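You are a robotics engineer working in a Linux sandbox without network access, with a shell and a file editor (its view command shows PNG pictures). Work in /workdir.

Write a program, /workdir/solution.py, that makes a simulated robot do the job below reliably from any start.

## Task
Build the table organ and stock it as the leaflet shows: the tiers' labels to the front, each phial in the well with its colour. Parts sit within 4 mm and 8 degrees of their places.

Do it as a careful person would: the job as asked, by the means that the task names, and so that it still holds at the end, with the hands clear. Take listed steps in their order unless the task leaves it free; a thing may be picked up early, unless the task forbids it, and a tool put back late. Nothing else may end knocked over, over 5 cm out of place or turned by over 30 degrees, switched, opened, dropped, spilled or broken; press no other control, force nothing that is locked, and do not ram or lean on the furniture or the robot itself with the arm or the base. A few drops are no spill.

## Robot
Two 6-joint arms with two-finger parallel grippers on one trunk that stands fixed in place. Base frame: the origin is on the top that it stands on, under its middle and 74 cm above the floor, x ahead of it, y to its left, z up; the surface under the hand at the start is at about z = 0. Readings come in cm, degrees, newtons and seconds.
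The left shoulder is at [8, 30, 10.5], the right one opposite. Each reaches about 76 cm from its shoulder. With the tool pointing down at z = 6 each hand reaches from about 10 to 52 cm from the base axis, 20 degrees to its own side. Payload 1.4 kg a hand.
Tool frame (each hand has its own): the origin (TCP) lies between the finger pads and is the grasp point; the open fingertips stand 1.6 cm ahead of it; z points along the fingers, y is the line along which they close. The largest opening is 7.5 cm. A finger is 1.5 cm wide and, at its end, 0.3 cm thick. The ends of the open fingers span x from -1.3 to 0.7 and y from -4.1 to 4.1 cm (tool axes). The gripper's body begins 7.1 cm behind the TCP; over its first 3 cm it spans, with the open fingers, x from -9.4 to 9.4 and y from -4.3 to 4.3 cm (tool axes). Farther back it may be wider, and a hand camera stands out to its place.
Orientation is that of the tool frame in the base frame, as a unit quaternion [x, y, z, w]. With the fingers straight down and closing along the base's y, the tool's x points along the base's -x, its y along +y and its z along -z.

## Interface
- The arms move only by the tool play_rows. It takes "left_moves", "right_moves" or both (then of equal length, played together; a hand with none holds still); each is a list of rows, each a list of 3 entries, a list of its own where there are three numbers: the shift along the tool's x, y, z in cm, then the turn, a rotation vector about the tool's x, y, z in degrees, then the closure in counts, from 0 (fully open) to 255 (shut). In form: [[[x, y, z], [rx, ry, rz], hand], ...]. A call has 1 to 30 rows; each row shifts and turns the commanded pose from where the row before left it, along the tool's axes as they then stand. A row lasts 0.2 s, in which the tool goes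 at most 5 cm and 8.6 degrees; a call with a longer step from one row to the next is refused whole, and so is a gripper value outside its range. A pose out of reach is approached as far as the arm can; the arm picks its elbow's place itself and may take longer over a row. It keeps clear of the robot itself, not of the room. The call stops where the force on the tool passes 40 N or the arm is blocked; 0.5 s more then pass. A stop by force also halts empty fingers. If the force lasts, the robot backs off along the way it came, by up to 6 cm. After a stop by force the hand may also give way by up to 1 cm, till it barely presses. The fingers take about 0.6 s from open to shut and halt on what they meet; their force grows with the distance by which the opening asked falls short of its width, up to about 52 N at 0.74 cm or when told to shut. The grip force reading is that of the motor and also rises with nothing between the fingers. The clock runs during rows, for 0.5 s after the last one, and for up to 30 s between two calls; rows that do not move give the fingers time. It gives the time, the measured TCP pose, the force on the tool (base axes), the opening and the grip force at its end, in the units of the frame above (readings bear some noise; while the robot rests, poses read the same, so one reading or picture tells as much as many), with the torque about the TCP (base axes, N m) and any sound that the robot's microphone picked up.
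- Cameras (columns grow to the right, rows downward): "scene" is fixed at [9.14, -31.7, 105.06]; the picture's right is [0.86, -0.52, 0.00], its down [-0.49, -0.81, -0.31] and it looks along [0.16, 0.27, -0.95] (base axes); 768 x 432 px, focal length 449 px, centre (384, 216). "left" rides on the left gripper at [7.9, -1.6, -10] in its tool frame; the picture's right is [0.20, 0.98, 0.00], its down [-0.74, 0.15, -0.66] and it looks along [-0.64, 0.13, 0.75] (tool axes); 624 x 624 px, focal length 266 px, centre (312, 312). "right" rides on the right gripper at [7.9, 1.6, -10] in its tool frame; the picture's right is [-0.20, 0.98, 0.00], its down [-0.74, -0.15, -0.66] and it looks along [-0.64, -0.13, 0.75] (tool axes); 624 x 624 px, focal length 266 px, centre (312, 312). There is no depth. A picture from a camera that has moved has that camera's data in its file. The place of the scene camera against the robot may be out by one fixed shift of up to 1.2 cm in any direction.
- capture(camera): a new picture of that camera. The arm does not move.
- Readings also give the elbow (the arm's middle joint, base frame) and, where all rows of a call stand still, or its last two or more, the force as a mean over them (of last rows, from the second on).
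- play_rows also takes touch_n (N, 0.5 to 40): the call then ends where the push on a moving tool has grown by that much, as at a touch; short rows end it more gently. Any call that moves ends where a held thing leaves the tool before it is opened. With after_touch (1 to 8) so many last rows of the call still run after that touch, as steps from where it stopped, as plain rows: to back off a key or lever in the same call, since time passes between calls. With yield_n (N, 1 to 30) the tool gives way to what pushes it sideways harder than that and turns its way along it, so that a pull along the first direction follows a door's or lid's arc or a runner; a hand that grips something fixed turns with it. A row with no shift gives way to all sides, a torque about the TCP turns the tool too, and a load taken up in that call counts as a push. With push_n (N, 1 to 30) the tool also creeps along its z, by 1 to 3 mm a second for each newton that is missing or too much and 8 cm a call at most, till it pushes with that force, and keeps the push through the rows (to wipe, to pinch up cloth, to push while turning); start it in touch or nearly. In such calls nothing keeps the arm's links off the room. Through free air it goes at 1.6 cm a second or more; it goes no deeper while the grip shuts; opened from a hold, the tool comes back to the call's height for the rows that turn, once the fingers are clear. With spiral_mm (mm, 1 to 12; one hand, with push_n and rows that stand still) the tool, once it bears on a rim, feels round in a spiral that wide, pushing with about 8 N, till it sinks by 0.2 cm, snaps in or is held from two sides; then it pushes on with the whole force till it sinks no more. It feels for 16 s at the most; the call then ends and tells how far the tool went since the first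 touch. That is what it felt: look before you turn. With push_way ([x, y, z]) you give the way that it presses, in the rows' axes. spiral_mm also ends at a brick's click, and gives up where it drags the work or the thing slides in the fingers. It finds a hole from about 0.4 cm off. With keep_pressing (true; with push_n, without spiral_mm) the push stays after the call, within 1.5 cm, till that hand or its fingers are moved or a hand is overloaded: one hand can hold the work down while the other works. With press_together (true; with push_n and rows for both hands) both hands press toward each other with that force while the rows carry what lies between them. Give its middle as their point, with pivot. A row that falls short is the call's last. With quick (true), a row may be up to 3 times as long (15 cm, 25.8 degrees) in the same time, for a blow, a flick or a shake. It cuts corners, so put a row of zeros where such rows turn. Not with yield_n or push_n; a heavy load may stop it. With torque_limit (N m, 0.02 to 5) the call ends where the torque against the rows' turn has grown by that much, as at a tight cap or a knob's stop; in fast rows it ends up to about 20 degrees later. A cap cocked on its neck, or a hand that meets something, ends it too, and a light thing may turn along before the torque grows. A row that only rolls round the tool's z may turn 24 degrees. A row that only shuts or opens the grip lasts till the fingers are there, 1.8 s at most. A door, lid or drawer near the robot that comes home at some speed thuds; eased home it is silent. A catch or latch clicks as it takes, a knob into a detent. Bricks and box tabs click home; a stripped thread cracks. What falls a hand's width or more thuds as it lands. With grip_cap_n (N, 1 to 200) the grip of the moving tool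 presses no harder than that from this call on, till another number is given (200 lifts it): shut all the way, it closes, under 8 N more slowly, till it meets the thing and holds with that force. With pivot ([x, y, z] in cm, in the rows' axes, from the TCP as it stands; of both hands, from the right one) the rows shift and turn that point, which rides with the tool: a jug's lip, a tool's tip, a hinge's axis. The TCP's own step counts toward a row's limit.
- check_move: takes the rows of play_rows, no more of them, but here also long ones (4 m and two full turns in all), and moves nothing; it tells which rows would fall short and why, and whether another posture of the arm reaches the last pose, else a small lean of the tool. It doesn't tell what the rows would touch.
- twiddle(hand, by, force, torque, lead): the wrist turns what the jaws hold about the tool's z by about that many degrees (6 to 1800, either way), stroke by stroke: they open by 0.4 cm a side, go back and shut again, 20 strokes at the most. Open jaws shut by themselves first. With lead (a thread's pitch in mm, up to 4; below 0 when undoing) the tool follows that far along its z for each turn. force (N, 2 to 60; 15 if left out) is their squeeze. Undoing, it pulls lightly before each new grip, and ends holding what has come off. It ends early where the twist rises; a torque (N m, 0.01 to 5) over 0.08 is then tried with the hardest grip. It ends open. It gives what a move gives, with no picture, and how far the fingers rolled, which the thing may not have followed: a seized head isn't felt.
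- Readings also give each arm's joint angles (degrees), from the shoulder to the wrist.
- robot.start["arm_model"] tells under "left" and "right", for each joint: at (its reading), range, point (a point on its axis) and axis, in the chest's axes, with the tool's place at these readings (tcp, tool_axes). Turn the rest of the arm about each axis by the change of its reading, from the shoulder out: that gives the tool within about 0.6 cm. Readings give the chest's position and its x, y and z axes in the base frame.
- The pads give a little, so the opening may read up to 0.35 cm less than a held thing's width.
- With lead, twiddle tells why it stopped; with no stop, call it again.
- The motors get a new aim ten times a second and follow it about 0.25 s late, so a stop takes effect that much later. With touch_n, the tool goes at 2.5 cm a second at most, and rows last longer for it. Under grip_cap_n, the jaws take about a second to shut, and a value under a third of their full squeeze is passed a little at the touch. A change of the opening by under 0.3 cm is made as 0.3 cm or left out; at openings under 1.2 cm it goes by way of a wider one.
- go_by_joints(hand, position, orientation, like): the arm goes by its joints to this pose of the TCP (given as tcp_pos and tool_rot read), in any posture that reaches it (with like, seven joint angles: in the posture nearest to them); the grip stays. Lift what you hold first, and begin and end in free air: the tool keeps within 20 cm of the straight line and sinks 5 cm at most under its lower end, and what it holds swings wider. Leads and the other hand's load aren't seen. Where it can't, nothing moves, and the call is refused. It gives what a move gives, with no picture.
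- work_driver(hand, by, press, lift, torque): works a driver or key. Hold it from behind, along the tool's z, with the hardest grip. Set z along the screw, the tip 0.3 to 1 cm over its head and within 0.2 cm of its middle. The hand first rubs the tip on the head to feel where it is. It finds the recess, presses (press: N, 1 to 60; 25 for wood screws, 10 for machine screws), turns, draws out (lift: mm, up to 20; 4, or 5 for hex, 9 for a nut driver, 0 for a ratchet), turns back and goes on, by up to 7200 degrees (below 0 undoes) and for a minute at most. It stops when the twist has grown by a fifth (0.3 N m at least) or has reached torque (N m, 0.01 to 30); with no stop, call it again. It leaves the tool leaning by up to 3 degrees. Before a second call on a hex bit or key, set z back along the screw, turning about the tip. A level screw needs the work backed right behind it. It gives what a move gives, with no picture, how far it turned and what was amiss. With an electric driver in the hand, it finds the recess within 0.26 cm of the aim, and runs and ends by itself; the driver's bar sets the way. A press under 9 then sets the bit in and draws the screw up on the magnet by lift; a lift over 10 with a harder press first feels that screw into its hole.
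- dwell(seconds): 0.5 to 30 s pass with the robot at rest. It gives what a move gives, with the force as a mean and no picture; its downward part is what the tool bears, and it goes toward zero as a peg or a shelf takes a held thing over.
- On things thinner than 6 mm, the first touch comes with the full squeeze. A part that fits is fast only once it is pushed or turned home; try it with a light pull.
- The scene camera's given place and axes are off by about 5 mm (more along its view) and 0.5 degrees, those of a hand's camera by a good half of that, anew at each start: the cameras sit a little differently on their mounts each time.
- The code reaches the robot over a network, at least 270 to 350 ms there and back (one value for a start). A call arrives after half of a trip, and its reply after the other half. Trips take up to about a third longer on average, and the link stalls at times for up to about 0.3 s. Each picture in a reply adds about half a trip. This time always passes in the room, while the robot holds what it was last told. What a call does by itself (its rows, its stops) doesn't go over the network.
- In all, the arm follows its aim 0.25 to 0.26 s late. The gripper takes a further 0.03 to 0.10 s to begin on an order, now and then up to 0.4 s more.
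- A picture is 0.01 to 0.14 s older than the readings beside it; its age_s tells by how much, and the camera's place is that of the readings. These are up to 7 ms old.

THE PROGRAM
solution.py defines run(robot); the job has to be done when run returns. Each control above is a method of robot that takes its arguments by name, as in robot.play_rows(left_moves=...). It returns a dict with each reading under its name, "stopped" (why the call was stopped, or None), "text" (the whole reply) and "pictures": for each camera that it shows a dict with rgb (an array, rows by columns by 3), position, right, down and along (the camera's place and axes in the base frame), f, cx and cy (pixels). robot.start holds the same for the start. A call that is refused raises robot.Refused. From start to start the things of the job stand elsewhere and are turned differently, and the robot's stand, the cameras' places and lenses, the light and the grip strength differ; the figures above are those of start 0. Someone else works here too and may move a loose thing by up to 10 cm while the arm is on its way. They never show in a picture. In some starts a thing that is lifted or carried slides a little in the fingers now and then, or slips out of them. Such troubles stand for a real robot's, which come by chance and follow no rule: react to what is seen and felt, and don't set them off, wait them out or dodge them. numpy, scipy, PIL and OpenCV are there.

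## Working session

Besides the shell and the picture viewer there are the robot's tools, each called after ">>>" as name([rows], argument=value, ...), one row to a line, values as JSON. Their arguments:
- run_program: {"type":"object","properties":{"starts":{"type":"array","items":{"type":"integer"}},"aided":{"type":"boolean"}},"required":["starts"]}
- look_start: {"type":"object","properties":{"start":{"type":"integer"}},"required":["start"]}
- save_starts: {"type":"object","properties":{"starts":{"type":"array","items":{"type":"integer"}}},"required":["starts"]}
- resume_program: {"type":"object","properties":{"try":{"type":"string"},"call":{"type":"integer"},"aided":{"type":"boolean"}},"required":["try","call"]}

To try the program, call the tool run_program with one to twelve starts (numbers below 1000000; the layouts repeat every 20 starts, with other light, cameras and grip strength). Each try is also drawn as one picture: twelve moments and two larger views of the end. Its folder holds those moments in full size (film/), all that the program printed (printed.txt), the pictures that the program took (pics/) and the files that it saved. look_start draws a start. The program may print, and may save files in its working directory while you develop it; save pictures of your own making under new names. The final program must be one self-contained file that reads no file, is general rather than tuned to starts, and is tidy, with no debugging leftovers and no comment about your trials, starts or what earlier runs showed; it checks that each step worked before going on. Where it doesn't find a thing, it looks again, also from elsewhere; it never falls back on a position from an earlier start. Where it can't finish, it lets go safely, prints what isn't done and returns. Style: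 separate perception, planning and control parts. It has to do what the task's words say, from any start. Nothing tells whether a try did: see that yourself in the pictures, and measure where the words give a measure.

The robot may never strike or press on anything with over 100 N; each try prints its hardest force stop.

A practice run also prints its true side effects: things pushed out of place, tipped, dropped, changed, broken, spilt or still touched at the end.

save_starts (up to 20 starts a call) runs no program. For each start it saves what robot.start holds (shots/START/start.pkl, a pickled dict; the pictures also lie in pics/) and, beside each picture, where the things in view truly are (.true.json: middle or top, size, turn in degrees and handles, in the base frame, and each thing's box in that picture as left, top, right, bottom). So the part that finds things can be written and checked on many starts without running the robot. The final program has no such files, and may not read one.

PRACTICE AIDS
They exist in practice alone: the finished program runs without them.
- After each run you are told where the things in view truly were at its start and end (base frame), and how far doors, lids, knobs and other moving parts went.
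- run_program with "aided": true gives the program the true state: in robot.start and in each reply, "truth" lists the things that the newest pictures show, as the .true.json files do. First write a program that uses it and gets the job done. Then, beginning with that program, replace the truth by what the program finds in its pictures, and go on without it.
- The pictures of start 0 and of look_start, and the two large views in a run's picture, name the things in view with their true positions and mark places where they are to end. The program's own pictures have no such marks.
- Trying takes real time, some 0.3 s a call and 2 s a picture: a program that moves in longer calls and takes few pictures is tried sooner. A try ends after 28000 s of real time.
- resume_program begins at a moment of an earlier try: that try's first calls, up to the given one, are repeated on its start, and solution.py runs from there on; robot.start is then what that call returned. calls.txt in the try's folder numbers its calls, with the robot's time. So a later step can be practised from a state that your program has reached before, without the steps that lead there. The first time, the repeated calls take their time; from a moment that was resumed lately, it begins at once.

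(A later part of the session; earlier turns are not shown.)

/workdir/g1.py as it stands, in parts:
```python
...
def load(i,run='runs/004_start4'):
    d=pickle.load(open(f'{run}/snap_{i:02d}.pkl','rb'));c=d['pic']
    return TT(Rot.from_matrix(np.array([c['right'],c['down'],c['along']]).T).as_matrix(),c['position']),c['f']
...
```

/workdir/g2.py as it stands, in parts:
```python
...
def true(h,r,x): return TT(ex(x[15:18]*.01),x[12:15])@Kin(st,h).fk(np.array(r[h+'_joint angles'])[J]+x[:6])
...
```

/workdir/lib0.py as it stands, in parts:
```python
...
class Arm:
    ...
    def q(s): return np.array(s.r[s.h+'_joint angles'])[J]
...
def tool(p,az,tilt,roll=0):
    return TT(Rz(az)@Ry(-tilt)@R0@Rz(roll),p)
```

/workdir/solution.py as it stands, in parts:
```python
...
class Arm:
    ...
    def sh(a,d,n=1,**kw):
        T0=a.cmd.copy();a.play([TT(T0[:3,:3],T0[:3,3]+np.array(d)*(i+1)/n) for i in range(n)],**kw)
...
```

```bash
mkdir -p /workdir/src; cd /workdir/src; cat > a_geometry.py <<'E'
"""Builds the table organ and stocks it as the leaflet shows.

The hand cameras find the parts by their edges and colours. One Kalman filter tracks the
parts together with the errors of the two arms. A planner picks grips and paths that are
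clear, and each part is seated by touch and looked at afterwards.
Lengths are in cm, poses are 4 x 4 matrices in the base frame.
"""
from collections import namedtuple

import cv2
import numpy as np
from scipy.optimize import linear_sum_assignment
from scipy.spatial.transform import Rotation

RANDOM = np.random.default_rng(1)

# ======================================================================================
# Geometry
# ======================================================================================

X, Y, Z = 0, 1, 2
POINT_DOWN = np.diag([-1.0, 1.0, -1.0, 1.0])


def shift(x=0.0, y=0.0, z=0.0):
    """Translation; like all helpers here, it takes arrays as well."""
    offset = np.stack(np.broadcast_arrays(x, y, z), -1)
    pose = np.tile(np.eye(4), offset.shape[:-1] + (1, 1))
    pose[..., :3, 3] = offset
    return pose


def turn(axis, degrees):
    angle = np.radians(degrees)
    i, j = (axis + 1) % 3, (axis + 2) % 3
    pose = np.tile(np.eye(4), np.shape(angle) + (1, 1))
    pose[..., i, i] = pose[..., j, j] = np.cos(angle)
    pose[..., j, i] = np.sin(angle)
    pose[..., i, j] = -np.sin(angle)
    return pose


def frame(rotation, position):
    pose = np.eye(4)
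    pose[:3, :3] = Rotation.from_matrix(rotation).as_matrix()
    pose[:3, 3] = position
    return pose


def inverse(pose):
    back = pose.copy()
    back[..., :3, :3] = pose[..., :3, :3].swapaxes(-1, -2)
    back[..., :3, 3:] = -back[..., :3, :3] @ pose[..., :3, 3:]
    return back


def carry(pose, points):
    return points @ pose[..., :3, :3].swapaxes(-1, -2) + pose[..., None, :3, 3]


def nudge(pose, twist):
    """Shifts a pose and turns it about its own origin; the twist is in the outer axes."""
    twist = np.asarray(twist, float)
    rotation = Rotation.from_rotvec(twist[..., 3:].reshape(-1, 3)).as_matrix()
    rotation = rotation.reshape(twist.shape[:-1] + (3, 3)) @ pose[..., :3, :3]
    moved = np.tile(np.eye(4), rotation.shape[:-2] + (1, 1))
    moved[..., :3, :3] = rotation
    moved[..., :3, 3] = pose[..., :3, 3] + twist[..., :3]
    return moved


def twist_between(start, end):
    rotation = end[..., :3, :3] @ start[..., :3, :3].swapaxes(-1, -2)
    angle = Rotation.from_matrix(rotation.reshape(-1, 3, 3)).as_rotvec()
    offset = end[..., :3, 3] - start[..., :3, 3]
    return np.concatenate([offset, angle.reshape(offset.shape)], -1)


def spread(cm, degrees):
    """Six standard deviations of a twist."""
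    return np.r_[np.broadcast_to(cm, 3), np.radians(np.broadcast_to(degrees, 3))]


def length(vectors):
    return np.linalg.norm(vectors, axis=-1)


def unit(vectors):
    return vectors / (length(vectors)[..., None] + 1e-12)


def tool_pose(point, heading, tilt):
    """The fingers point down at the point, leaning by tilt toward the heading."""
    return shift(*point) @ turn(Z, heading) @ turn(Y, -np.asarray(tilt)) @ POINT_DOWN


E
cat > b_models.py <<'E'
# ======================================================================================
# Models of the kit and of the robot
# ======================================================================================

Grip = namedtuple("Grip", "pose width opening cost")


class Shape:
    """A part in its own frame: origin at the middle of its foot, front toward -x."""

    def __init__(self, name):
        self.name = name
        self.points = np.zeros((0, 3))      # samples on the edges
        self.tangents = np.zeros((0, 3))
        self.outlines = np.zeros((0, 4))    # samples on round sides: axis point, +-radius
        self.boxes = np.zeros((0, 2, 3))    # solids: low and high corner
        self.drums = np.zeros((0, 5))       # solids: x, y, radius, bottom, top
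        self.spots = np.zeros((0, 3))       # points on the faces, with their paints
        self.paints = []
        self.grips = []
        self.twins = np.eye(4)[None]        # turns that leave the part as it was
        self.rests = [np.eye(4)]            # the ways it can lie on a level top
        self.round = False
        self.squeeze = 200

    def add_edge(self, points, tangents):
        self.points = np.vstack([self.points, points])
        self.tangents = np.vstack([self.tangents, np.broadcast_to(tangents, points.shape)])

    def line(self, start, end, step=0.7):
        start, way = np.array(start, float), np.subtract(end, start)
        count = max(2, round(length(way) / step))
        self.add_edge(start + (np.arange(count)[:, None] + 0.5) / count * way, unit(way))

    def loop(self, corners, step=0.7):
        for start, end in zip(corners, corners[1:] + corners[:1]):
            self.line(start, end, step)

    def rectangle(self, xs, ys, z, step=0.7):
        self.loop([(xs[i], ys[j], z) for i, j in ((0, 0), (1, 0), (1, 1), (0, 1))], step)

    def circle(self, x, y, z, radius, count):
        angle = np.arange(count) * 2 * np.pi / count
        out = np.c_[np.cos(angle), np.sin(angle), 0 * angle]
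        self.add_edge([x, y, z] + radius * out, np.cross([0, 0, 1], out))

    def box(self, xs, ys, zs):
        self.boxes = np.vstack([self.boxes, np.sort(np.transpose([xs, ys, zs]), 0)[None]])

    def block(self, xs, ys, zs, step=0.7):
        self.box(xs, ys, zs)
        for z in zs:
            self.rectangle(xs, ys, z, step)
        for x in xs:
            for y in ys:
                self.line((x, y, zs[0]), (x, y, zs[1]), step)

    def drum(self, x, y, radius, zs, count=0):
        self.drums = np.vstack([self.drums, (x, y, radius, *zs)])
        for z in np.linspace(*zs, 2 * count + 1)[1::2]:
            self.outlines = np.vstack([self.outlines, (x, y, z, radius), (x, y, z, -radius)])

    def paint(self, name, xs, ys, zs):
        spots = np.stack(np.meshgrid(xs, ys, zs), -1).reshape(-1, 3)
        self.spots = np.vstack([self.spots, spots])
        self.paints += [name] * len(spots)

    def paint_round(self, name, radius, zs):
        for angle in np.arange(12) * np.pi / 6:
            self.paint(name, radius * np.cos(angle), radius * np.sin(angle), zs)

    def finish(self):
        reach = self.drums[:, 2:3]
        corners = np.vstack([self.boxes.reshape(-1, 3), self.points,
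                             np.c_[self.drums[:, :2] - reach, self.drums[:, 3]],
                             np.c_[self.drums[:, :2] + reach, self.drums[:, 4]]])
        limits = np.transpose([corners.min(0), corners.max(0)])
        self.corners = np.stack(np.meshgrid(*limits), -1).reshape(-1, 3)
        self.middle = limits.mean(1)
        self.radius = length(self.corners - self.middle).max()
        return self

    def edges_from(self, eye):
        """Edge samples and their tangents, with the outlines as seen from the eye."""
        toward, radius = eye[:2] - self.outlines[:, :2], self.outlines[:, 3:]
        sine = np.minimum(abs(radius) / length(toward)[:, None], 1)
        toward = unit(toward)
        rim = self.outlines[:, :3].copy()
        rim[:, :2] += abs(radius) * sine * toward
        rim[:, :2] += radius * np.sqrt(1 - sine ** 2) * toward[:, ::-1] * [1, -1]
        return (np.vstack([self.points, rim]),
                np.vstack([self.tangents, np.tile([0, 0, 1.0], (len(rim), 1))]))

    def hides(self, eye, points, skin=0.04):
        """Which of the points lie behind this part as seen from the eye."""
        ray = points - eye
        end = 1 - 0.1 / length(ray)[:, None]
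        with np.errstate(all="ignore"):
            low = (self.boxes[:, 0] + skin - eye) / ray[:, None]
            high = (self.boxes[:, 1] - skin - eye) / ray[:, None]
            enter, leave = np.minimum(low, high).max(2), np.maximum(low, high).min(2)
            hidden = ((enter < leave) & (enter < end) & (leave > 0)).any(1)
            offset = eye[:2] - self.drums[:, :2]
            a, b = (ray[:, :2] ** 2).sum(1)[:, None], ray[:, :2] @ offset.T
            root = np.sqrt(b * b - a * ((offset ** 2).sum(1) - (self.drums[:, 2] - skin) ** 2))
            low = (self.drums[:, 3] + skin - eye[2]) / ray[:, 2:]
            high = (self.drums[:, 4] - skin - eye[2]) / ray[:, 2:]
            enter = np.maximum((-b - root) / a, np.minimum(low, high))
            leave = np.minimum((-b + root) / a, np.maximum(low, high))
            return hidden | ((enter < leave) & (enter < end) & (leave > 0)).any(1)

    def distance(self, points):
        """Signed distance of the points from the solids."""
        x, y, z = np.ascontiguousarray(points.T)
        nearest = np.full(len(points), np.inf)
        outside = [[np.maximum(lo - v, v - hi) for v, lo, hi in zip((x, y, z), *box)]
                   for box in self.boxes]
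        outside += [[np.hypot(x - cx, y - cy) - radius, np.maximum(bottom - z, z - top)]
                    for cx, cy, radius, bottom, top in self.drums]
        for parts in outside:
            away = np.sqrt(sum(np.maximum(part, 0) ** 2 for part in parts))
            nearest = np.minimum(nearest, away + np.minimum(np.maximum.reduce(parts), 0))
        return nearest

    def hull(self):
        """Balls that stand for the part while it is carried."""
        axes = [np.linspace(lo, hi, int((hi - lo) / 1.5) + 2)
                for lo, hi in zip(self.corners.min(0), self.corners.max(0))]
        inner = np.stack(np.meshgrid(*axes), -1).reshape(-1, 3)
        points = np.vstack([inner[self.distance(inner) < 0.05], self.points[::3]])
        return np.c_[points, np.zeros(len(points))]


BOARD_TOP = 1.2
PLINTH_TOP = 1.58
CHANNEL_X, CHANNEL_Y, CHANNEL_TOP = 2.0, 8.8, 2.78
RING_X, RING_TOP = -9.2, 2.35
STEPS = ((-8.5, 2.36), (-3.59, 4.96), (1.41, 7.55))     # front edge and height
PIN_XS, PIN_HEIGHT = (-6.2, -1.2, 3.8), 1.5
POST_X, POST_TOP, FORK_X, FORK_BOTTOM = 6.35, 14.95, 7.41, 12.5
TIER_TOP, WELL_FLOOR, WELL_YS = 1.66, 0.5, (5.0, 0.0, -5.0)
LEAFLET_LEAN = 29.2


def board_shape():
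    """The work board with its racks, in the frame of the plinth that stands on it."""
    shape = Shape("board")
    shape.rectangle((-12.45, 14.35), (-39.3, 40.9), 0, step=1.5)
    shape.box((-12.45, 14.35), (-39.3, 40.9), (-BOARD_TOP, 0))
    for y, gap in ((14.5, 0.71), (19.0, 0.71), (-14.5, 0.59)):
        for way in (-1, 1):
            ys = (y + way * gap, y + way * (gap + 0.55))
            shape.box((-5, 7), ys, (0, 1.15))
            shape.rectangle((-5, 7), ys, 1.15, step=1.5)
    return shape.finish()


def plinth_shape():
    shape = Shape("plinth")
    shape.block((-11.45, 11.42), (-10.95, 10.95), (0, PLINTH_TOP - 0.02))
    ends, inner = (CHANNEL_X - 9.1, CHANNEL_X + 9.1), (CHANNEL_X - 8.56, CHANNEL_X + 8.56)
    for y in (-CHANNEL_Y, CHANNEL_Y):
        for z in (PLINTH_TOP - 0.02, CHANNEL_TOP - 0.04):
            shape.rectangle(ends, (y - 1.24, y + 1.24), z)
        for way in (-1, 1):
            shape.line((inner[0], y + way * 0.55, 2.55), (inner[1], y + way * 0.55, 2.55))
            shape.box(ends, (y + way * 0.55, y + way * 1.24), (PLINTH_TOP, 2.55))
            shape.box(ends, (y + way * 0.9, y + way * 1.24), (PLINTH_TOP, CHANNEL_TOP - 0.04))
        for xs in zip(ends, inner):
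            shape.line((xs[1], y - 0.55, 2.74), (xs[1], y + 0.55, 2.74), step=0.35)
            shape.box(xs, (y - 1.24, y + 1.24), (PLINTH_TOP, CHANNEL_TOP - 0.04))
    for z, radius in ((RING_TOP - 0.03, 1.54), (RING_TOP - 0.03, 1.7), (PLINTH_TOP, 1.7)):
        shape.circle(RING_X, 0, z, radius, 20)
    shape.drum(RING_X, 0, 1.7, (PLINTH_TOP, RING_TOP - 0.03))
    shape.paint("dark wood", (-4, 0, 4, 8), (-5, 0, 5), PLINTH_TOP)
    shape.paint("dark wood", -9.3, (-9, -7, -4, 4, 7, 9), PLINTH_TOP)
    return shape.finish()


def leaflet_shape():
    """The sheet lies in the y-z plane of this frame; its stand is behind it."""
    shape = Shape("leaflet")
    shape.loop([(0, -21.1, 0), (0, 21.1, 0), (0, 21.1, 30.15), (0, -21.1, 30.15)], step=1.5)
    for depth, bottom in ((4, 0), (9, 3), (14, 6)):
        shape.box((0, depth), (-21.1, 21.1), (bottom, 30.15 - 0.5 * bottom))
    shape.paint("white", -0.05, np.linspace(-19, 19, 9), (0.5, 29.7))
    shape.paint("white", -0.05, (-20.6, 20.6), np.linspace(3, 27, 6))
    shape.rests = [shift(z=0.2) @ turn(Y, LEAFLET_LEAN)]
    return shape.finish()


def side_shape():
    shape = Shape("side")
    fronts = [x for x, _ in STEPS] + [POST_X]
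    slot = (FORK_X - 0.475, FORK_X + 0.475)
    profile = [(-8.48, 0)]
    for (x, z), back, pin in zip(STEPS, fronts[1:], PIN_XS):
        profile += [(x, z), (back, z)]
        shape.box((x, 8.48), (-0.49, 0.49), (0, z))
        shape.drum(pin, 0, 0.33, (z, z + 1.2), 4)
        shape.circle(pin, 0, z, 0.33, 8)
        shape.paint("wood", (x + 1.2, x + 3.6), (-0.5, 0.5), (z - 0.7, z / 2 + 0.6))
        shape.paint("wood", (x + 0.8, x + 4), 0, z)
        shape.paint("wood", x, 0, z - 0.6)
    profile += [(POST_X, POST_TOP), (slot[0], POST_TOP), (slot[0], FORK_BOTTOM),
                (slot[1], FORK_BOTTOM), (slot[1], POST_TOP), (8.48, POST_TOP), (8.48, 0)]
    for y in (-0.49, 0.49):
        shape.loop([(x, y, z) for x, z in profile], step=0.6)
    for x, z in profile:
        shape.line((x, -0.49, z), (x, 0.49, z), step=0.33)
    shape.box((POST_X, 8.48), (-0.49, 0.49), (0, FORK_BOTTOM))
    for xs in ((POST_X, slot[0]), (slot[1], 8.48)):
        shape.box(xs, (-0.49, 0.49), (0, POST_TOP))
    shape.paint("wood", FORK_X, (-0.5, 0.5), (3, 6, 9, 11.5))
    shape.paint("wood", POST_X, 0, (9.5, 12))
    for x, z, cost in ((2.9, 5.7, 0), (3.4, 6.1, 0.3)):
        for tilt in range(25, 61, 5):
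            shape.grips.append(Grip(tool_pose((x, 0, z), 0, tilt), 1.0, 2.6,
                                    cost + abs(tilt - 35) / 20))
    return shape.finish()


def crest_shape():
    shape = Shape("crest")
    shape.block((-0.37, 0.37), (-10.37, 10.37), (0, 4.29), step=0.6)
    for way in (-1, 1):
        shape.block((-0.66, 0.66), (way * 7.57, way * 8.14), (1.35, 4.32), step=0.5)
    shape.paint("dark wood", (-0.38, 0.38), (-9.4, -6.8, 6.8, 9.4), (1.8, 3.2))
    shape.paint("dark wood", (-0.38, 0.38), (-4, 0, 4), 3.9)
    shape.paint("dark wood", 0, np.linspace(-6, 6, 5), 4.3)
    shape.twins = turn(Z, np.array([0, 180]))
    for tilt in range(10, 61, 5):
        shape.grips.append(Grip(tool_pose((0, 0, 3.3), 90, tilt), 0.8, 2.6, abs(tilt - 30) / 20))
    return shape.finish()


def tier_shape():
    shape = Shape("tier")
    shape.block((-2.3, 2.3), (-10, 10), (0, TIER_TOP - 0.02), step=0.6)
    for y in (-CHANNEL_Y, CHANNEL_Y):
        shape.circle(0, y, TIER_TOP - 0.02, 0.4, 12)
    for y in WELL_YS:
        shape.circle(0, y, TIER_TOP - 0.02, 1.41, 24)
    shape.paint("own", (-1.6, 0, 1.6), (-7.4, -2.5, 2.5, 7.4), TIER_TOP)
    shape.paint("own", (-1.5, 1.5), (-9.3, 9.3), TIER_TOP)
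    for heading in (0, 180):
        for y in (-2.5, 2.5):
            for tilt in (15, 20, 25, 30):
                tips = tool_pose((0, y, WELL_FLOOR + 0.42), heading, tilt)
                shape.grips.append(Grip(tips @ shift(0.05, 0, -1.55), 2.6, 3.9,
                                        abs(tilt - 20) / 15 + heading / 180))
    return shape.finish()


def round_grips(shape, heights, width):
    """Grips at each lean, from straight above to that for a piece that lies on its side."""
    shape.round = True
    shape.twins = turn(Z, np.arange(0, 360, 10))
    shape.rests = [np.eye(4), shift(-shape.middle[Z], 0, width / 2) @ turn(Y, 90)]
    for height, cost in heights:
        for tilt in [*range(15, 66, 5), *range(80, 131, 10)]:
            pose = tool_pose((0, 0, height), 0, tilt) @ shift(0, 0, -0.4)
            shape.grips.append(Grip(pose, width, width + 1.5, cost + min(abs(tilt - 30), 40) / 20))


def phial_shape():
    shape = Shape("phial")
    shape.drum(0, 0, 1.34, (0.11, 3.61), 8)
    shape.drum(0, 0, 1.05, (4.27, 5.9), 4)
    shape.drum(0, 0, 1.05, (3.4, 4.5))
    for z, radius in ((0.11, 1.34), (1.22, 1.34), (4.27, 1.05), (5.9, 1.05)):
        shape.circle(0, 0, z, radius, 20)
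    shape.paint("own", (-0.45, 0.45), (-0.45, 0.45), 5.92)
    shape.paint_round("own", 1.06, 5.1)
    shape.paint_round("black", 1.35, 0.65)
    shape.paint_round("black", 1.2, 3.85)
    round_grips(shape.finish(), ((2.9, 0), (3.2, 0.3)), 2.7)
    shape.squeeze = 35
    return shape


def pot_shape():
    shape = Shape("pot")
    shape.drum(0, 0, 1.4, (0, 3.37), 8)
    for z, radius in ((0, 1.4), (3.37, 1.4), (3.37, 1.15)):
        shape.circle(0, 0, z, radius, 20)
    shape.drum(0, 0, 0.7, (3.37, 6.1))
    shape.paint_round("white", 1.41, (0.7, 1.7, 2.7))
    shape.paint("white", (-0.6, 0.6), (-0.6, 0.6), -0.01)
    round_grips(shape.finish(), ((2.4, 0), (2.7, 0.3)), 2.8)
    shape.squeeze = 35
    return shape


BOARD, PLINTH, LEAFLET = board_shape(), plinth_shape(), leaflet_shape()
SIDE, CREST, TIER, PHIAL, POT = side_shape(), crest_shape(), tier_shape(), phial_shape(), pot_shape()

# Cuts through a finger: z, near and far x, thickness (tool axes).
FINGER = ((1.55, 0.8, -0.55, 0.3), (0.8, 0.8, -1.2, 0.33), (0, 0.8, -1.8, 0.42),
          (-0.7, 0.8, -2.35, 0.55), (-1.4, 0.8, -2.9, 0.7), (-2.5, 0.7, -3.8, 1.25),
          (-3.8, 0.6, -5.5, 1.85), (-5.1, 0.5, -7.9, 2.5), (-6.3, 0.5, -9.2, 2.5))


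def hand_balls(opening, sign):
    """Balls (centre, radius) that stand for the hand; sign is -1 for the left one."""
    balls = []
    for z, near, far, thickness in FINGER:
        for x in np.linspace(near, far, round((near - far) / (1 - z / 6)) + 1):
            for y in (opening / 2, opening / 2 + thickness):
                balls += [(x, y, z, 0), (x, -y, z, 0)]
    for x in np.linspace(-8.7, -0.9, 6):
        balls += [(x, y, -7.3, 0.9) for y in np.linspace(-3.6, 3.6, 5)]
    balls += [(x, y, -9.4, 2.2) for x in (-7.6, -4.8, -2) for y in (-2.5, 0, 2.5)]
    balls += [(-4.4, 0, -17.5, 9), (8.73, 1.7 * sign, -11.2, 2.3)]
    balls += [(x, 0.2 * x * sign, -12, 1.3) for x in (2, 4, 6)]
    return np.array(balls)


def finger_outline(opening):
    """The edges of the open fingers that the hand's camera sees."""
    shape = Shape("fingers")
    near = ((0.81, 0.1, 1.55), (0.81, 0.65, -1.36), (0.51, 2.5, -5.14), (0.51, 2.5, -6.3))
    far = ((0.81, 0, 1.55), (-0.53, 0, 1.55), (-2.19, 0, -0.5), (-3.22, 0, -2.1), (-4.34, 0, -3.7))
    for way in (-1, 1):
        for chain in (near, far):
            chain = (np.array(chain) + [0, opening / 2, 0]) * [1, way, 1]
            for start, end in zip(chain, chain[1:]):
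                shape.line(start, end, step=0.3)
    return shape.finish()


class Linkage:
    """One arm's kinematics. The left arm (sign -1) is the mirror image of the right one."""

    UPPER, FORE, BEND, WRIST = 26.4, 25.22, -13.76, 7.4
    SHOULDER, HAND = np.array([2.0, 10.5]), np.array([4.4, 0.0, 16.65])
    LOW = np.array([-110, -80, 18, -86, 12, -116])
    HIGH = np.array([110, 110, 160, 86, 168, 116])

    def __init__(self, sign):
        self.sign = sign
        self.foot = np.array([6.0, -30.0 * sign, 0.0])

    def links(self, joints):
        """Shoulder, elbow, pitch joint and wrist as (reach, height), and the last link's angle."""
        angles = np.cumsum(joints[..., 1:4], -1) + [0, self.BEND, 0]
        steps = np.stack([np.sin(np.radians(angles)), np.cos(np.radians(angles))], -1)
        steps = steps * [[self.UPPER], [self.FORE], [self.WRIST]]
        steps = np.concatenate([0 * steps[..., :1, :] + self.SHOULDER, steps], -2)
        return np.cumsum(steps, -2), angles[..., 2]

    def forward(self, joints):
        points, pitch = self.links(joints)
        return (shift(*self.foot) @ turn(Z, self.sign * joints[..., 0])
                @ shift(points[..., 3, 0], 0, points[..., 3, 1]) @ turn(Y, pitch)
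                @ turn(X, self.sign * (joints[..., 4] - 90))
                @ turn(Z, self.sign * joints[..., 5]) @ shift(*self.HAND))

    def backward(self, tool):
        """Joint angles for a tool pose; out of reach, the elbow comes out below its range."""
        wrist = tool[..., :3, 3] - tool[..., :3, :3] @ self.HAND - self.foot
        swing = np.degrees(np.arctan2(wrist[..., Y], wrist[..., X]))
        axes = turn(Z, -swing) @ tool
        pitch = np.arctan2(axes[..., 0, 2], axes[..., 2, 2]) % (2 * np.pi)
        yaw = -np.degrees(np.arcsin(np.clip(axes[..., 1, 2], -1, 1)))
        roll = np.degrees(np.arctan2(axes[..., 1, 0], axes[..., 1, 1]))
        out = length(wrist[..., :2]) - self.WRIST * np.sin(pitch) - self.SHOULDER[0]
        up = wrist[..., Z] - self.WRIST * np.cos(pitch) - self.SHOULDER[1]
        cosine = (out ** 2 + up ** 2 - self.UPPER ** 2 - self.FORE ** 2) / (2 * self.UPPER * self.FORE)
        fold = np.arccos(np.clip(cosine, -1, 1))
        lean = np.degrees(np.arctan2(out, up) - np.arctan2(
            self.FORE * np.sin(fold), self.UPPER + self.FORE * np.cos(fold)))
        elbow = np.degrees(fold) - self.BEND
        return np.stack([self.sign * swing, lean, elbow, np.degrees(pitch) - lean - elbow,
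                         90 + self.sign * yaw, self.sign * roll], -1)

    def margin(self, joints):
        """Degrees left to the nearest end of a joint's useful range."""
        return np.minimum(joints - self.LOW, self.HIGH - joints).min(-1)

    def gravity_levers(self, joints):
        """How far the hand's weight sinks per turn of each joint, in units of 30 cm a radian."""
        probes = joints[..., None, :] + np.vstack([np.zeros(6), np.eye(6)])
        height = (self.forward(probes) @ [-4, 0, -11, 1])[..., Z]
        return np.degrees(height[..., :1] - height[..., 1:]) / 30


E
cd ..; cat src/a_geometry.py src/b_models.py > m.py; python - <<'E'
from m import *
import pickle
np.set_printoptions(suppress=True,precision=2,linewidth=200)
E=[]
for i in range(30):
    d=pickle.load(open(f'runs/005_start0/snap_{i:02d}.pkl','rb'));h=d['h'];L=Linkage(-1 if h=='left' else 1)
    T=frame(Rotation.from_quat(d['r'][h+'_tool_rot']).as_matrix(),d['r'][h+'_tcp_pos']);q=np.array(d['r'][h+'_joint angles'])[[0,1,3,4,5,6]]
    E.append(np.r_[L.backward(T)-q,twist_between(L.forward(q),T)[:3],abs(L.forward(L.backward(T))-T).max()])
print(np.mean(E,0),np.std(E,0));print(len(hand_balls(3,1)),[(s.name,len(s.points),len(s.hull())) for s in (SIDE,CREST,TIER,PHIAL,POT,PLINTH,BOARD)])
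E
```

```text
[ 0.01 -0.   -0.07  0.05  0.02 -0.01  0.   -0.01  0.03  0.  ] [0.04 0.06 0.06 0.06 0.06 0.06 0.02 0.02 0.02 0.  ]
200 [('side', 296, 227), ('crest', 264, 88), ('tier', 272, 316), ('phial', 80, 44), ('pot', 60, 38), ('plinth', 672, 768), ('board', 262, 2205)]
```

```bash
cd /workdir/src; cat > c_world.py <<'E'
# ======================================================================================
# Perception: what is believed about the arms and the things
# ======================================================================================

BASE, JOINTS, SAG, MOUNT, SLACK = (slice(6 * i, 6 * i + 6) for i in range(5))
STANDING = spread((0.25, 0.25, 0.02), (0.15, 0.15, 1.5))


class Arm:
    """One arm: its readings, and the errors by which the hand lies off them."""

    def __init__(self, name, start, slot):
        self.name = name
        self.sign = -1 if name == "left" else 1
        self.linkage = Linkage(self.sign)
        self.slots = slice(slot, slot + 30)
        self.errors = np.zeros(30)
        self.errors[BASE] = spread((0.1, -0.15 * self.sign, -0.1), (0, -0.9, 0))
        self.errors[JOINTS] = (-0.15, 0.25, 0.35, -0.25, -1.3, 0)
        self.errors[SAG] = (0, 0.33, -0.16, 1.14, 4.4, 0.1)
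        self.load = None
        self.read(start)
        self.seen_at = self.joints
        view = start["pictures"][name]
        axes = np.transpose([view["right"], view["down"], view["along"]])
        self.mount = inverse(self.reading) @ frame(axes, view["position"])

    SLACK_SPREAD = np.array([0.04, 0.05, 0.05, 0.1, 0.1, 0.12])
    PRIOR = np.r_[spread(0.3, 0.3), 0.3, 0.4, 0.4, 0.7, 0.7, 2.5,
                  0.01, 0.15, 0.15, 0.4, 1.0, 0.3, spread(0.3, 0.25), SLACK_SPREAD]

    def read(self, reply):
        rotation = Rotation.from_quat(reply[self.name + "_tool_rot"]).as_matrix()
        self.reading = frame(rotation, reply[self.name + "_tcp_pos"])
        self.joints = self.linkage.backward(self.reading)
        self.width = reply[self.name + "_gripper_width"]
        self.force = np.array(reply[self.name + "_ft_force"])

    def tool(self, joints=None, errors=None):
        """Where the tool truly is at these joint readings."""
        joints = self.joints if joints is None else joints
        errors = self.errors if errors is None else errors
        sag = errors[..., SAG] * self.linkage.gravity_levers(joints)
        foot = shift(*self.linkage.foot)
        return (nudge(foot, errors[..., BASE]) @ inverse(foot)
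                @ self.linkage.forward(joints + errors[..., JOINTS] + errors[..., SLACK] + sag))

    def camera(self, errors=None):
        errors = self.errors if errors is None else errors
        return self.tool(errors=errors) @ nudge(self.mount, errors[..., MOUNT])

    def joints_for(self, tool, rounds=3):
        """The joint readings at which the tool truly has this pose."""
        joints = self.linkage.backward(tool)
        for _ in range(rounds):
            aim = self.linkage.forward(joints) @ inverse(self.tool(joints)) @ tool
            joints = self.linkage.backward(aim)
        return joints


class Thing:
    def __init__(self, name, shape, colour, slot):
        self.name, self.shape, self.colour = name, shape, colour
        self.slots = slice(slot, slot + 6)
        self.local = None       # pose in the base frame, or in the tool frame while it is held
        self.holder = None
        self.seat = None        # where it belongs, once it has been put there
        self.missed = False     # the last good view of its place didn't show it

    @property
    def pose(self):
        return self.holder.tool() @ self.local if self.holder else self.local


E
cat > e_planning.py <<'E'
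# ======================================================================================
# Planning
# ======================================================================================

Stand = namedtuple("Stand", "pose lift")            # a part's pose, and the way up from it
Hold = namedtuple("Hold", "arm grip cost start end")    # start and end are poses of the part

BACK_OFF = 5.5      # the hand begins and ends this far behind a grip
FAR = 3.0           # gaps wider than this don't matter


def fixture_shape():
    """The camera pole between the arms, and the arms' feet."""
    shape = Shape("fixtures")
    shape.drum(2, 0, 5, (0, 60))
    for y in (-30, 30):
        shape.drum(6, y, 6, (0, 15))
    return shape.finish()


def idle_hand_shape():
    shape = Shape("hand")
    shape.box((-10, 1), (-6.5, 6.5), (-7, 1.6))
    shape.box((-14, 11), (-6, 6), (-27, -7))
    return shape.finish()


FIXTURES, IDLE_HAND = fixture_shape(), idle_hand_shape()


class Space:
    """The table and a list of solids (shape, pose) that a hand has to keep off."""

    def __init__(self, solids):
        self.solids = []
        for shape, pose in solids:
            corners = carry(pose, shape.corners)
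            self.solids.append((shape, inverse(pose), corners.min(0) - FAR, corners.max(0) + FAR))

    def gap(self, tools, balls):
        """The narrowest gap between the balls and the solids, for each tool pose."""
        points = carry(tools, balls[:, :3]).reshape(-1, 3)
        radii = np.tile(balls[:, 3], len(points) // len(balls))
        lows = np.ascontiguousarray(points.T - radii, np.float32)
        highs = np.ascontiguousarray(points.T + radii, np.float32)
        gaps = np.minimum(lows[Z], FAR)
        for shape, back, low, high in self.solids:
            near = np.flatnonzero((lows[Z] < high[Z]) & (lows[Y] < high[Y]) & (highs[Y] > low[Y])
                                  & (lows[X] < high[X]) & (highs[X] > low[X]))
            if len(near):
                away = shape.distance(carry(back, points[near])) - radii[near]
                gaps[near] = np.minimum(gaps[near], away)
        return gaps.reshape(tools.shape[:-2] + (len(balls),)).min(-1)


def space_for(world, arm, without=()):
    solids = [(thing.shape, thing.pose) for thing in world.known()
              if thing not in without and thing.holder is not arm]
    solids += [(IDLE_HAND, other.tool()) for other in world.arms if other is not arm]
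    return Space(solids + [(FIXTURES, np.eye(4))])


def strain(arm, joints):
    """Cost of a posture: a stretched arm, a wrist bent far sideways, a joint near its end."""
    return ((np.maximum(60 - joints[..., 2], 0) / 15) ** 2 + ((joints[..., 4] - 90) / 35) ** 2
            + (np.maximum(10 - arm.linkage.margin(joints), 0) / 8) ** 2)


def grip_costs(arm, space, shape, stand, wanted=None):
    """For each grip of a part at this stand: its cost, and the twin pose that is best for it."""
    poses = stand.pose @ shape.twins
    tools = poses[:, None] @ np.array([grip.pose for grip in shape.grips])
    costs = np.full(tools.shape[:2], np.inf)
    tried = (tools[..., Z, Z] < -0.3) & (arm.linkage.margin(arm.linkage.backward(tools)) > -8)
    if wanted is not None:
        tried &= wanted
    if tried.any():
        at = tools[tried]
        stops = np.stack([at, at @ shift(z=-BACK_OFF / 2), at @ shift(z=-BACK_OFF),
                          shift(*stand.lift) @ at], 1)
        joints = arm.joints_for(stops, 1)
        fit = arm.linkage.margin(joints).min(1) > 1
        balls = hand_balls(shape.grips[0].opening, arm.sign)
        gap = np.zeros(len(at))
        if fit.any():
            own = Space([(shape, stand.pose)]).gap(at[fit], balls[balls[:, Z] < -1])
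            gap[fit] = np.minimum(space.gap(stops[fit], balls).min(1), 2 * own)
        crowding = (np.maximum(1.3 - gap, 0) / 0.5) ** 2
        costs[tried] = np.where(gap > 0.15, strain(arm, joints).max(1) + crowding, np.inf)
    return costs.min(0), poses[costs.argmin(0)]


def best_hold(arms, shape, starts, ends):
    """The cheapest arm and grip for a move, given each arm's grip costs at both stands."""
    best = None
    for arm, (start_costs, start_poses), (end_costs, end_poses) in zip(arms, starts, ends):
        costs = start_costs + end_costs + [grip.cost for grip in shape.grips]
        i = costs.argmin()
        if np.isfinite(costs[i]) and (best is None or costs[i] < best.cost):
            best = Hold(arm, shape.grips[i], costs[i], start_poses[i], end_poses[i])
    return best


def free_stands(world, thing):
    """Clear places on the board, in random order, where a part can be set down for a new grip."""
    shape, hull = thing.shape, thing.shape.hull()
    board = world["board"].pose
    others = Space([(other.shape, shift(z=-3) @ other.pose) for other in world.known()
                    if other.shape is BOARD]
                   + [(other.shape, other.pose) for other in world.known()
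                      if other is not thing and other.shape is not BOARD])
    count = 1500
    rests = np.array(shape.rests)[RANDOM.integers(len(shape.rests), size=count)]
    poses = (board @ shift(RANDOM.uniform(-11, 13, count), RANDOM.uniform(-38, 40, count))
             @ turn(Z, 15 * RANDOM.integers(24, size=count)) @ rests)
    corners = carry(inverse(board) @ poses, shape.corners)[..., :2]
    low, high = BOARD.boxes[0, :, :2]
    inside = ((corners > low + 0.5) & (corners < high - 0.5)).all((1, 2))
    racks = np.array([BOARD.distance(points * [1, 1, 0] + [0, 0, 1.1]).min()
                      for points in carry(inverse(board) @ poses, hull[:, :3])])
    clear = inside & (racks > 1.0) & (others.gap(shift(z=0.6) @ poses, hull) > 1.6)
    return [Stand(pose, (0, 0, 3)) for pose in poses[clear]]


def plan_move(world, thing, start, goal):
    """The next move that brings a part toward its goal: a hold and the stand it ends at.

    Where no good grip serves both ends, the part is first set down at a free place.
    """
    arms, shape = world.arms, thing.shape
    spaces = [space_for(world, arm, [thing]) for arm in arms]

    def costs_at(stand, wanted=(None, None)):
        return [grip_costs(arm, space, shape, stand, grips)
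                for arm, space, grips in zip(arms, spaces, wanted)]

    starts, ends = costs_at(start), costs_at(goal)
    hold = best_hold(arms, shape, starts, ends)
    best = (hold.cost, hold, goal) if hold else (np.inf, None, None)
    if best[0] > DETOUR + 3:
        wanted = [np.isfinite(a[0]) | np.isfinite(b[0]) for a, b in zip(starts, ends)]
        found = 0
        for stand in free_stands(world, thing)[:150]:
            between = costs_at(stand, wanted)
            first = best_hold(arms, shape, starts, between)
            second = best_hold(arms, shape, between, ends)
            if first and second:
                cost = first.cost + second.cost + DETOUR
                best = min(best, (cost, first, stand), key=lambda plan: plan[0])
                found += 1
                if found == 20:
                    break
    return best[1:]


DETOUR = 5.0


def plan_path(arm, space, goal, balls):
    """Joint angles along a smooth, clear path to the goal angles, or None."""
    start = arm.joints
    t = np.linspace(0, 1, 26)[:, None]
    blend = np.hstack([(1 - t) ** 3, 3 * t * (1 - t) ** 2, 3 * t * t * (1 - t), t ** 3])
    end_gaps = space.gap(arm.tool(np.array([start, goal])), balls)
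    ends = inverse(arm.linkage.forward(np.array([start, goal]))) @ arm.tool(np.array([start, goal]))
    offsets = nudge(ends[0], t * twist_between(*ends))

    def judge(bends):
        knots = np.stack([0 * bends[:, 0] + start, bends[:, 0], bends[:, 1], 0 * bends[:, 0] + goal], 1)
        paths = blend @ knots
        tools = arm.linkage.forward(paths) @ offsets
        steps = length(np.diff(tools[..., :3, 3], axis=1)) + 0.15 * length(np.diff(paths, axis=1))
        gone = np.c_[np.zeros(len(paths)), np.cumsum(steps, 1)]
        needed = np.minimum(end_gaps[0] + 0.15 * gone, end_gaps[1] + 0.15 * (gone[:, -1:] - gone))
        lack = np.maximum(np.minimum(needed, 2.5) - space.gap(tools, balls), 0)
        beyond = np.maximum(-arm.linkage.margin(paths) + np.minimum(arm.linkage.margin(start), 0), 0)
        cost = gone[:, -1] + 60 * (lack ** 2).sum(1) + 60 * lack.max(1) + 20 * beyond.sum(1)
        slack = np.clip(0.6 * needed, 0.15, 1.3)
        return paths, cost, (lack < slack).all(1) & (beyond.max(1) < 1), lack.max(1)

    mean = np.array([start + (goal - start) / 3, start + 2 * (goal - start) / 3])
    paths, cost, clear, lack = judge(mean[None])
    if clear[0] and lack[0] < 0.15:
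        return paths[0]
    best = (cost[0], paths[0]) if clear[0] else (np.inf, None)
    scale = np.tile([6.0, 14, 14, 14, 8, 10], (2, 1))
    mean = mean + [0, -8, -6, 0, 0, 0]
    for attempt in range(14):
        bends = mean + scale * RANDOM.normal(size=(40, 2, 6))
        bends[0] = mean
        paths, cost, clear, lack = judge(bends)
        for i in np.flatnonzero(clear):
            best = min(best, (cost[i], paths[i]), key=lambda path: path[0])
        if (clear & (lack < 0.25)).any() and attempt >= 1 or best[1] is not None and attempt >= 5:
            break
        elite = bends[np.argsort(cost)[:7]]
        mean, scale = elite.mean(0), 0.5 * scale + 0.55 * elite.std(0)
    return best[1]


E
cd ..; cat > tp.py <<'E'
import pickle,json,sys,time
exec(''.join(open(f'src/{f}.py').read() for f in('a_geometry','b_models','c_world','e_planning')))
np.set_printoptions(suppress=True,precision=1,linewidth=200)
class W:
    def known(s): return list(s.t.values())
    def __getitem__(s,k): return s.t[k]
def load(s):
    T={}
    for c in ['scene','left','right']:
        for t in json.load(open(f'shots/{s}/pics/000_{c}.true.json'))['things']: T[(t['name'],tuple(t['centre']))]=t
    st=pickle.load(open(f'shots/{s}/start.pkl','rb'));w=W();w.arms=[Arm('left',st,0),Arm('right',st,30)];w.t={}
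    for t in sorted(T.values(),key=lambda t:t['centre'][1]):
        k=[k for k in('plinth','side','crest','tier','phial','pot') if k in t['name']][0];sh=dict(plinth=PLINTH,side=SIDE,crest=CREST,tier=TIER,phial=PHIAL,pot=POT)[k]
        n=t['name'].split()[0] if k in('tier','phial') else k
        if k=='side': n='side2' if 'side1' in w.t else 'side1'
        th=Thing(n,sh,None,0);w.t[n]=th
        if t['tilt']: th.local=shift(*t['centre'][:2])@turn(Z,t['yaw']+90)@sh.rests[1]
        else: th.local=shift(*t['centre'][:2],t['foot_top_z'][0])@turn(Z,t['yaw']+90)
    P=shift(*(w['side1'].pose[:3,3]-[1,14.5,0]))
    for n,sh,T in(('plinth',PLINTH,P),('board',BOARD,P),('leaflet',LEAFLET,shift(P[0,3]+17,P[1,3]+1)@LEAFLET.rests[0])):
        w.t[n]=Thing(n,sh,None,0);w.t[n].local=T
    for a in w.arms: a.joints=a.joints_for(tool_pose((24,-32*a.sign,23),0,20))
    return w,P
for s in map(int,sys.argv[1:]):
    w,P=load(s);S=P@shift(CHANNEL_X,0,PLINTH_TOP);t0=time.time()
    seq=[('side1',S@shift(y=-8.8),(0,0,3)),('side2',S@shift(y=8.8),(0,0,3)),('crest',S@shift(FORK_X,0,FORK_BOTTOM),(0,0,4))]
    Ts=[S@shift(PIN_XS[i],0,STEPS[i][1]) for i in(2,1,0)]
    seq+=[(n,T,(-1.5,0,3)) for n,T in zip(('head','heart','base'),Ts)]
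    for T,row in zip(Ts,(('yellow','orange','green'),('pink','purple','white'),('brown','blue','red'))):
        seq+=[(n,T@shift(0,y,.5),(0,0,2.8)) for n,y in list(zip(row,WELL_YS))[::-1]]
    seq+=[('pot',P@shift(RING_X,0,PLINTH_TOP),(0,0,2.5))];out=[]
    for n,T,l in seq:
        if n not in w.t: out.append(n+'?');continue
        th=w[n];goal=Stand(T,l)
        for k in range(3):
            h,st=plan_move(w,th,Stand(th.pose,(0,0,3)),goal)
            if not h: out.append(n+' NONE');th.local=T;break
            a=h.start@h.grip.pose;b=h.end@h.grip.pose;hd=lambda T:np.degrees(np.arctan2(T[0,1],T[1,1]))*-1
            out.append(f"{n}:{h.arm.name[0]}{np.degrees(np.arccos(-b[2,2])):.0f} {hd(a):.0f}>{hd(b):.0f} c{h.cost:.1f}"+('' if st is goal else f' VIA{st.pose[:3,3]}'));th.local=h.end
            if st is goal: break
    print(s,f'{time.time()-t0:.0f}s',' | '.join(out))
E
python tp.py 0 2 5 8 17
```

```text
0 2s side1:r45 -0>-0 c2.2 | side2:l35 -0>-0 c1.1 | crest:r50 -0>90 c6.5 | head NONE | heart:r20 -90>-0 c2.4 | base:r20 -90>-0 c2.5 | green:l45 10>-30 c3.8 | orange:r35 90>-0 c2.9 | yellow:l35 -10>-10 c2.7 | white:r30 40>20 c2.3 | purple:l30 31>-20 c2.7 | pink:l30 -25>-20 c2.2 | red:r30 70>20 c2.0 | blue:l30 -10>-20 c2.3 | brown:l30 -20>-20 c2.3 | pot:l25 -18>-10 c2.2
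2 2s side1:r45 -0>-0 c1.9 | side2:r35 -0>-0 c1.3 | crest NONE | head:r15 -90>90 c3.6 VIA[ 37.  -34.    1.2] | head:r30 90>-0 c4.6 | heart:r20 -90>-0 c2.3 | base:r20 -90>-0 c2.4 | green:l50 -0>-40 c4.9 | orange:r30 70>-0 c2.1 | yellow:r40 86>-0 c3.6 | white:r30 40>20 c2.0 | purple:r45 70>10 c3.2 | pink:l30 -38>-20 c2.3 | red:r30 70>20 c1.9 | blue:l30 -10>-20 c2.6 | brown:l30 -30>-20 c2.3 | pot:l30 -30>-10 c2.3
5 3s side1:r45 -0>-0 c2.2 | side2:r35 -0>-0 c1.5 | crest NONE | head:r15 -90>-90 c3.7 VIA[ 27.8 -33.    1.2] | head:r30 -90>-0 c4.3 | heart NONE | base:r20 -90>-0 c2.4 | green:l50 -83>-40 c5.2 | orange:r30 70>-0 c2.2 | yellow:r30 70>-0 c2.6 | white:r30 80>20 c2.0 | purple:r40 70>-0 c3.2 | pink:l30 -40>-20 c2.3 | red:r30 70>20 c2.0 | blue:l30 -20>-20 c2.4 | brown:l25 -30>-20 c2.4 | pot:l25 -18>-10 c2.3
8 7s side1:r45 -0>-0 c2.2 | side2:l35 -0>-0 c1.1 | crest:r50 -0>90 c6.5 | head NONE | heart:r15 -84>-90 c6.0 VIA[ 35.  -29.    1.2] | heart:r20 90>-0 c2.4 | base:r20 -90>-0 c2.5 | green:l45 10>-30 c3.7 | orange:r35 90>-0 c2.9 | yellow:l35 -10>-10 c2.7 | white:r30 60>20 c2.0 | purple:l30 20>-20 c2.6 | pink:l30 -30>-20 c2.2 | red? | blue:l30 -4>-20 c2.3 | brown:l30 -20>-20 c2.3 | pot NONE
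17 2s side1:l45 -0>-0 c2.4 | side2:l35 -0>-0 c0.6 | crest:r50 -0>90 c6.2 | head:l30 -90>-0 c6.5 | heart:r20 -90>-0 c2.5 | base:r20 -90>-0 c2.5 | green:l35 -0>-20 c2.6 | orange:l30 -33>-10 c2.8 | yellow:l30 -0>-0 c2.3 | white:l30 -0>-20 c2.2 | purple:l25 -10>-20 c2.4 | pink:l30 2>-20 c2.1 | red:l25 10>-20 c2.5 | blue:l30 12>-20 c2.2 | brown:l30 10>-20 c2.2 | pot:l25 6>10 c2.3
```

```bash
cd /workdir; ls src; cat > tq.py <<'E'
import sys
a=sys.argv[1:];sys.argv=sys.argv[:1]
exec(open('tp.py').read())
def why(w,th,stand,arms=None):
    for arm in w.arms:
        for g in th.shape.grips:
            for tw in th.shape.twins:
                at=stand.pose@tw@g.pose;stops=np.array([at,at@shift(z=-BACK_OFF/2),at@shift(z=-BACK_OFF),shift(*stand.lift)@at]);q=arm.joints_for(stops);m=arm.linkage.margin(q)
                if m[0]<-5: continue
                b=hand_balls(g.opening,arm.sign);gs={n:Space([(t.shape,t.pose)]).gap(stops,b).min() for n,t in w.t.items() if t is not th};n=min(gs,key=gs.get)
                t=w[n];d=t.shape.distance(carry(inverse(t.pose)@at,b[:,:3]))-b[:,3]
                print(arm.name[0],f'tilt {np.degrees(np.arccos(-at[2,2])):.0f}',at[:3,3],'m',m,'q',q[0],n,round(gs[n],2),b[d.argmin()])
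for s in (0,5):
    w,P=load(s);S=P@shift(CHANNEL_X,0,PLINTH_TOP);w['side1'].local=S@shift(y=-8.8);w['side2'].local=S@shift(y=8.8)
    C=S@shift(FORK_X,0,FORK_BOTTOM);print('crest',s);w.arms=w.arms[1:];why(w,w['crest'],Stand(C,(0,0,4)));w['crest'].local=C
    if s==0: print('head');why(w,w['head'],Stand(S@shift(PIN_XS[2],0,STEPS[2][1]),(-1.5,0,3)))
E
python tq.py
```

```text
a_geometry.py
b_models.py
c_world.py
e_planning.py
crest 0
r tilt 25 [42.9 -9.  18.6] m [ -3.4 -13.7 -25.4 -22.7] q [ 26.   34.   45.1  89.4  68.3 -61.8] heart 3.0 [  8.7   1.7 -11.2   2.3]
r tilt 30 [42.9 -9.  18.6] m [  1.4  -7.1 -20.6 -17.5] q [ 24.2  30.6  51.7  84.6  63.5 -62.7] heart 3.0 [  8.7   1.7 -11.2   2.3]
r tilt 35 [42.9 -9.  18.6] m [  5.9  -1.9 -11.5  -8.4] q [ 22.3  27.6  57.5  80.1  58.5 -63.5] heart 3.0 [  8.7   1.7 -11.2   2.3]
r tilt 40 [42.9 -9.  18.6] m [10.   2.5 -6.1 -2.4] q [ 20.5  25.1  62.7  76.   53.5 -64.1] heart 3.0 [  8.7   1.7 -11.2   2.3]
r tilt 45 [42.9 -9.  18.6] m [14.1  6.6 -1.8  2.7] q [ 18.6  23.   67.6  71.9  48.4 -64.6] heart 3.0 [  8.7   1.7 -11.2   2.3]
r tilt 50 [42.9 -9.  18.6] m [18.3 10.4  1.8  7.5] q [ 16.9  21.1  72.2  67.7  43.3 -64.8] side1 2.83 [  8.7   1.7 -11.2   2.3]
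r tilt 55 [42.9 -9.  18.6] m [22.5 14.1  5.  12.3] q [ 15.2  19.5  76.7  63.5  38.2 -64.7] side1 2.64 [  8.7   1.7 -11.2   2.3]
r tilt 60 [42.9 -9.  18.6] m [21.1 17.8  7.7 17.3] q [ 13.6  18.1  81.1  58.9  33.1 -64.3] side1 2.52 [  8.7   1.7 -11.2   2.3]
head
r tilt 15 [ 38.9 -11.5  12.7] m [18.4 12.5  6.2 12.1] q [29.5 19.9 79.4 67.6 98.3 28.6] crest -0.1 [-5.5  1.9 -3.8  0. ]
r tilt 20 [ 38.7 -11.5  12.7] m [24.7 19.  13.1 18.2] q [ 30.8  15.4  86.   61.3 101.   29.2] crest -0.05 [-5.5  1.9 -3.8  0. ]
r tilt 25 [ 38.6 -11.5  12.6] m [30.9 25.3 19.6 24.2] q [ 32.1  11.2  92.2  55.1 103.9  29.6] crest 0.56 [-6.2  1.9 -5.1  0. ]
r tilt 30 [ 38.5 -11.5  12.6] m [37.1 31.6 25.8 30.1] q [ 33.5   7.2  98.2  48.9 107.   29.9] crest 1.2 [-5.5  1.9 -3.8  0. ]
r tilt 15 [38.9 -6.5 12.7] m [14.6  8.5  1.8  8.3] q [35.6 26.8 69.5 71.4 99.5 34.7] crest -0.1 [-5.5  1.9 -3.8  0. ]
r tilt 20 [38.7 -6.5 12.7] m [21.1 15.4  9.3 14.6] q [ 37.   22.2  76.6  64.9 102.8  35.3] crest -0.05 [-5.5  1.9 -3.8  0. ]
r tilt 25 [38.6 -6.5 12.6] m [27.4 21.9 16.1 20.8] q [ 38.5  18.1  83.3  58.6 106.2  35.8] crest 0.56 [-6.2  1.9 -5.1  0. ]
r tilt 30 [38.5 -6.5 12.6] m [33.7 28.2 22.5 26.8] q [ 40.   14.2  89.5  52.3 109.7  36.1] crest 1.2 [-5.5  1.9 -3.8  0. ]
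crest 5
r tilt 10 [ 37.9 -14.   18.6] m [ -4.8 -12.9 -23.5 -17.9] q [ 28.7  22.5  62.   90.8  82.  -61.1] heart 3.0 [  8.7   1.7 -11.2   2.3]
r tilt 15 [ 37.9 -14.   18.6] m [ -1.9  -9.5 -18.8 -14.2] q [ 26.6  20.   65.5  87.9  77.4 -62.7] heart 3.0 [  8.7   1.7 -11.2   2.3]
r tilt 20 [ 37.9 -14.   18.6] m [  0.9  -6.5 -15.  -10.8] q [ 24.4  17.7  68.8  85.1  72.6 -64.3] heart 3.0 [  8.7   1.7 -11.2   2.3]
r tilt 25 [ 37.9 -14.   18.6] m [  3.5  -3.7 -11.8  -7.7] q [ 22.2  15.7  72.1  82.5  67.6 -65.9] heart 3.0 [  8.7   1.7 -11.2   2.3]
r tilt 30 [ 37.9 -14.   18.6] m [ 6.  -1.2 -9.1 -4.8] q [ 19.9  13.8  75.3  80.   62.6 -67.4] heart 3.0 [  8.7   1.7 -11.2   2.3]
r tilt 35 [ 37.9 -14.   18.6] m [ 8.4  1.  -6.9 -2. ] q [ 17.7  12.2  78.5  77.6  57.5 -68.9] heart 3.0 [  8.7   1.7 -11.2   2.3]
r tilt 40 [ 37.9 -14.   18.6] m [10.6  3.  -5.1  0.5] q [ 15.4  10.9  81.5  75.4  52.3 -70.3] heart 3.0 [  8.7   1.7 -11.2   2.3]
r tilt 45 [ 37.9 -14.   18.6] m [12.7  4.7 -3.8  2.8] q [ 13.2   9.7  84.5  73.3  47.1 -71.8] heart 3.0 [  8.7   1.7 -11.2   2.3]
r tilt 50 [ 37.9 -14.   18.6] m [14.7  6.  -3.   5. ] q [ 11.    8.9  87.4  71.3  41.8 -73.3] side1 2.83 [  8.7   1.7 -11.2   2.3]
r tilt 55 [ 37.9 -14.   18.6] m [16.6  7.  -2.9  7.1] q [  9.    8.3  90.1  69.4  36.5 -74.7] side1 2.64 [  8.7   1.7 -11.2   2.3]
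r tilt 60 [ 37.9 -14.   18.6] m [18.3  7.5 -3.6  9. ] q [  7.1   7.9  92.8  67.7  31.3 -76.3] side1 2.52 [  8.7   1.7 -11.2   2.3]
```

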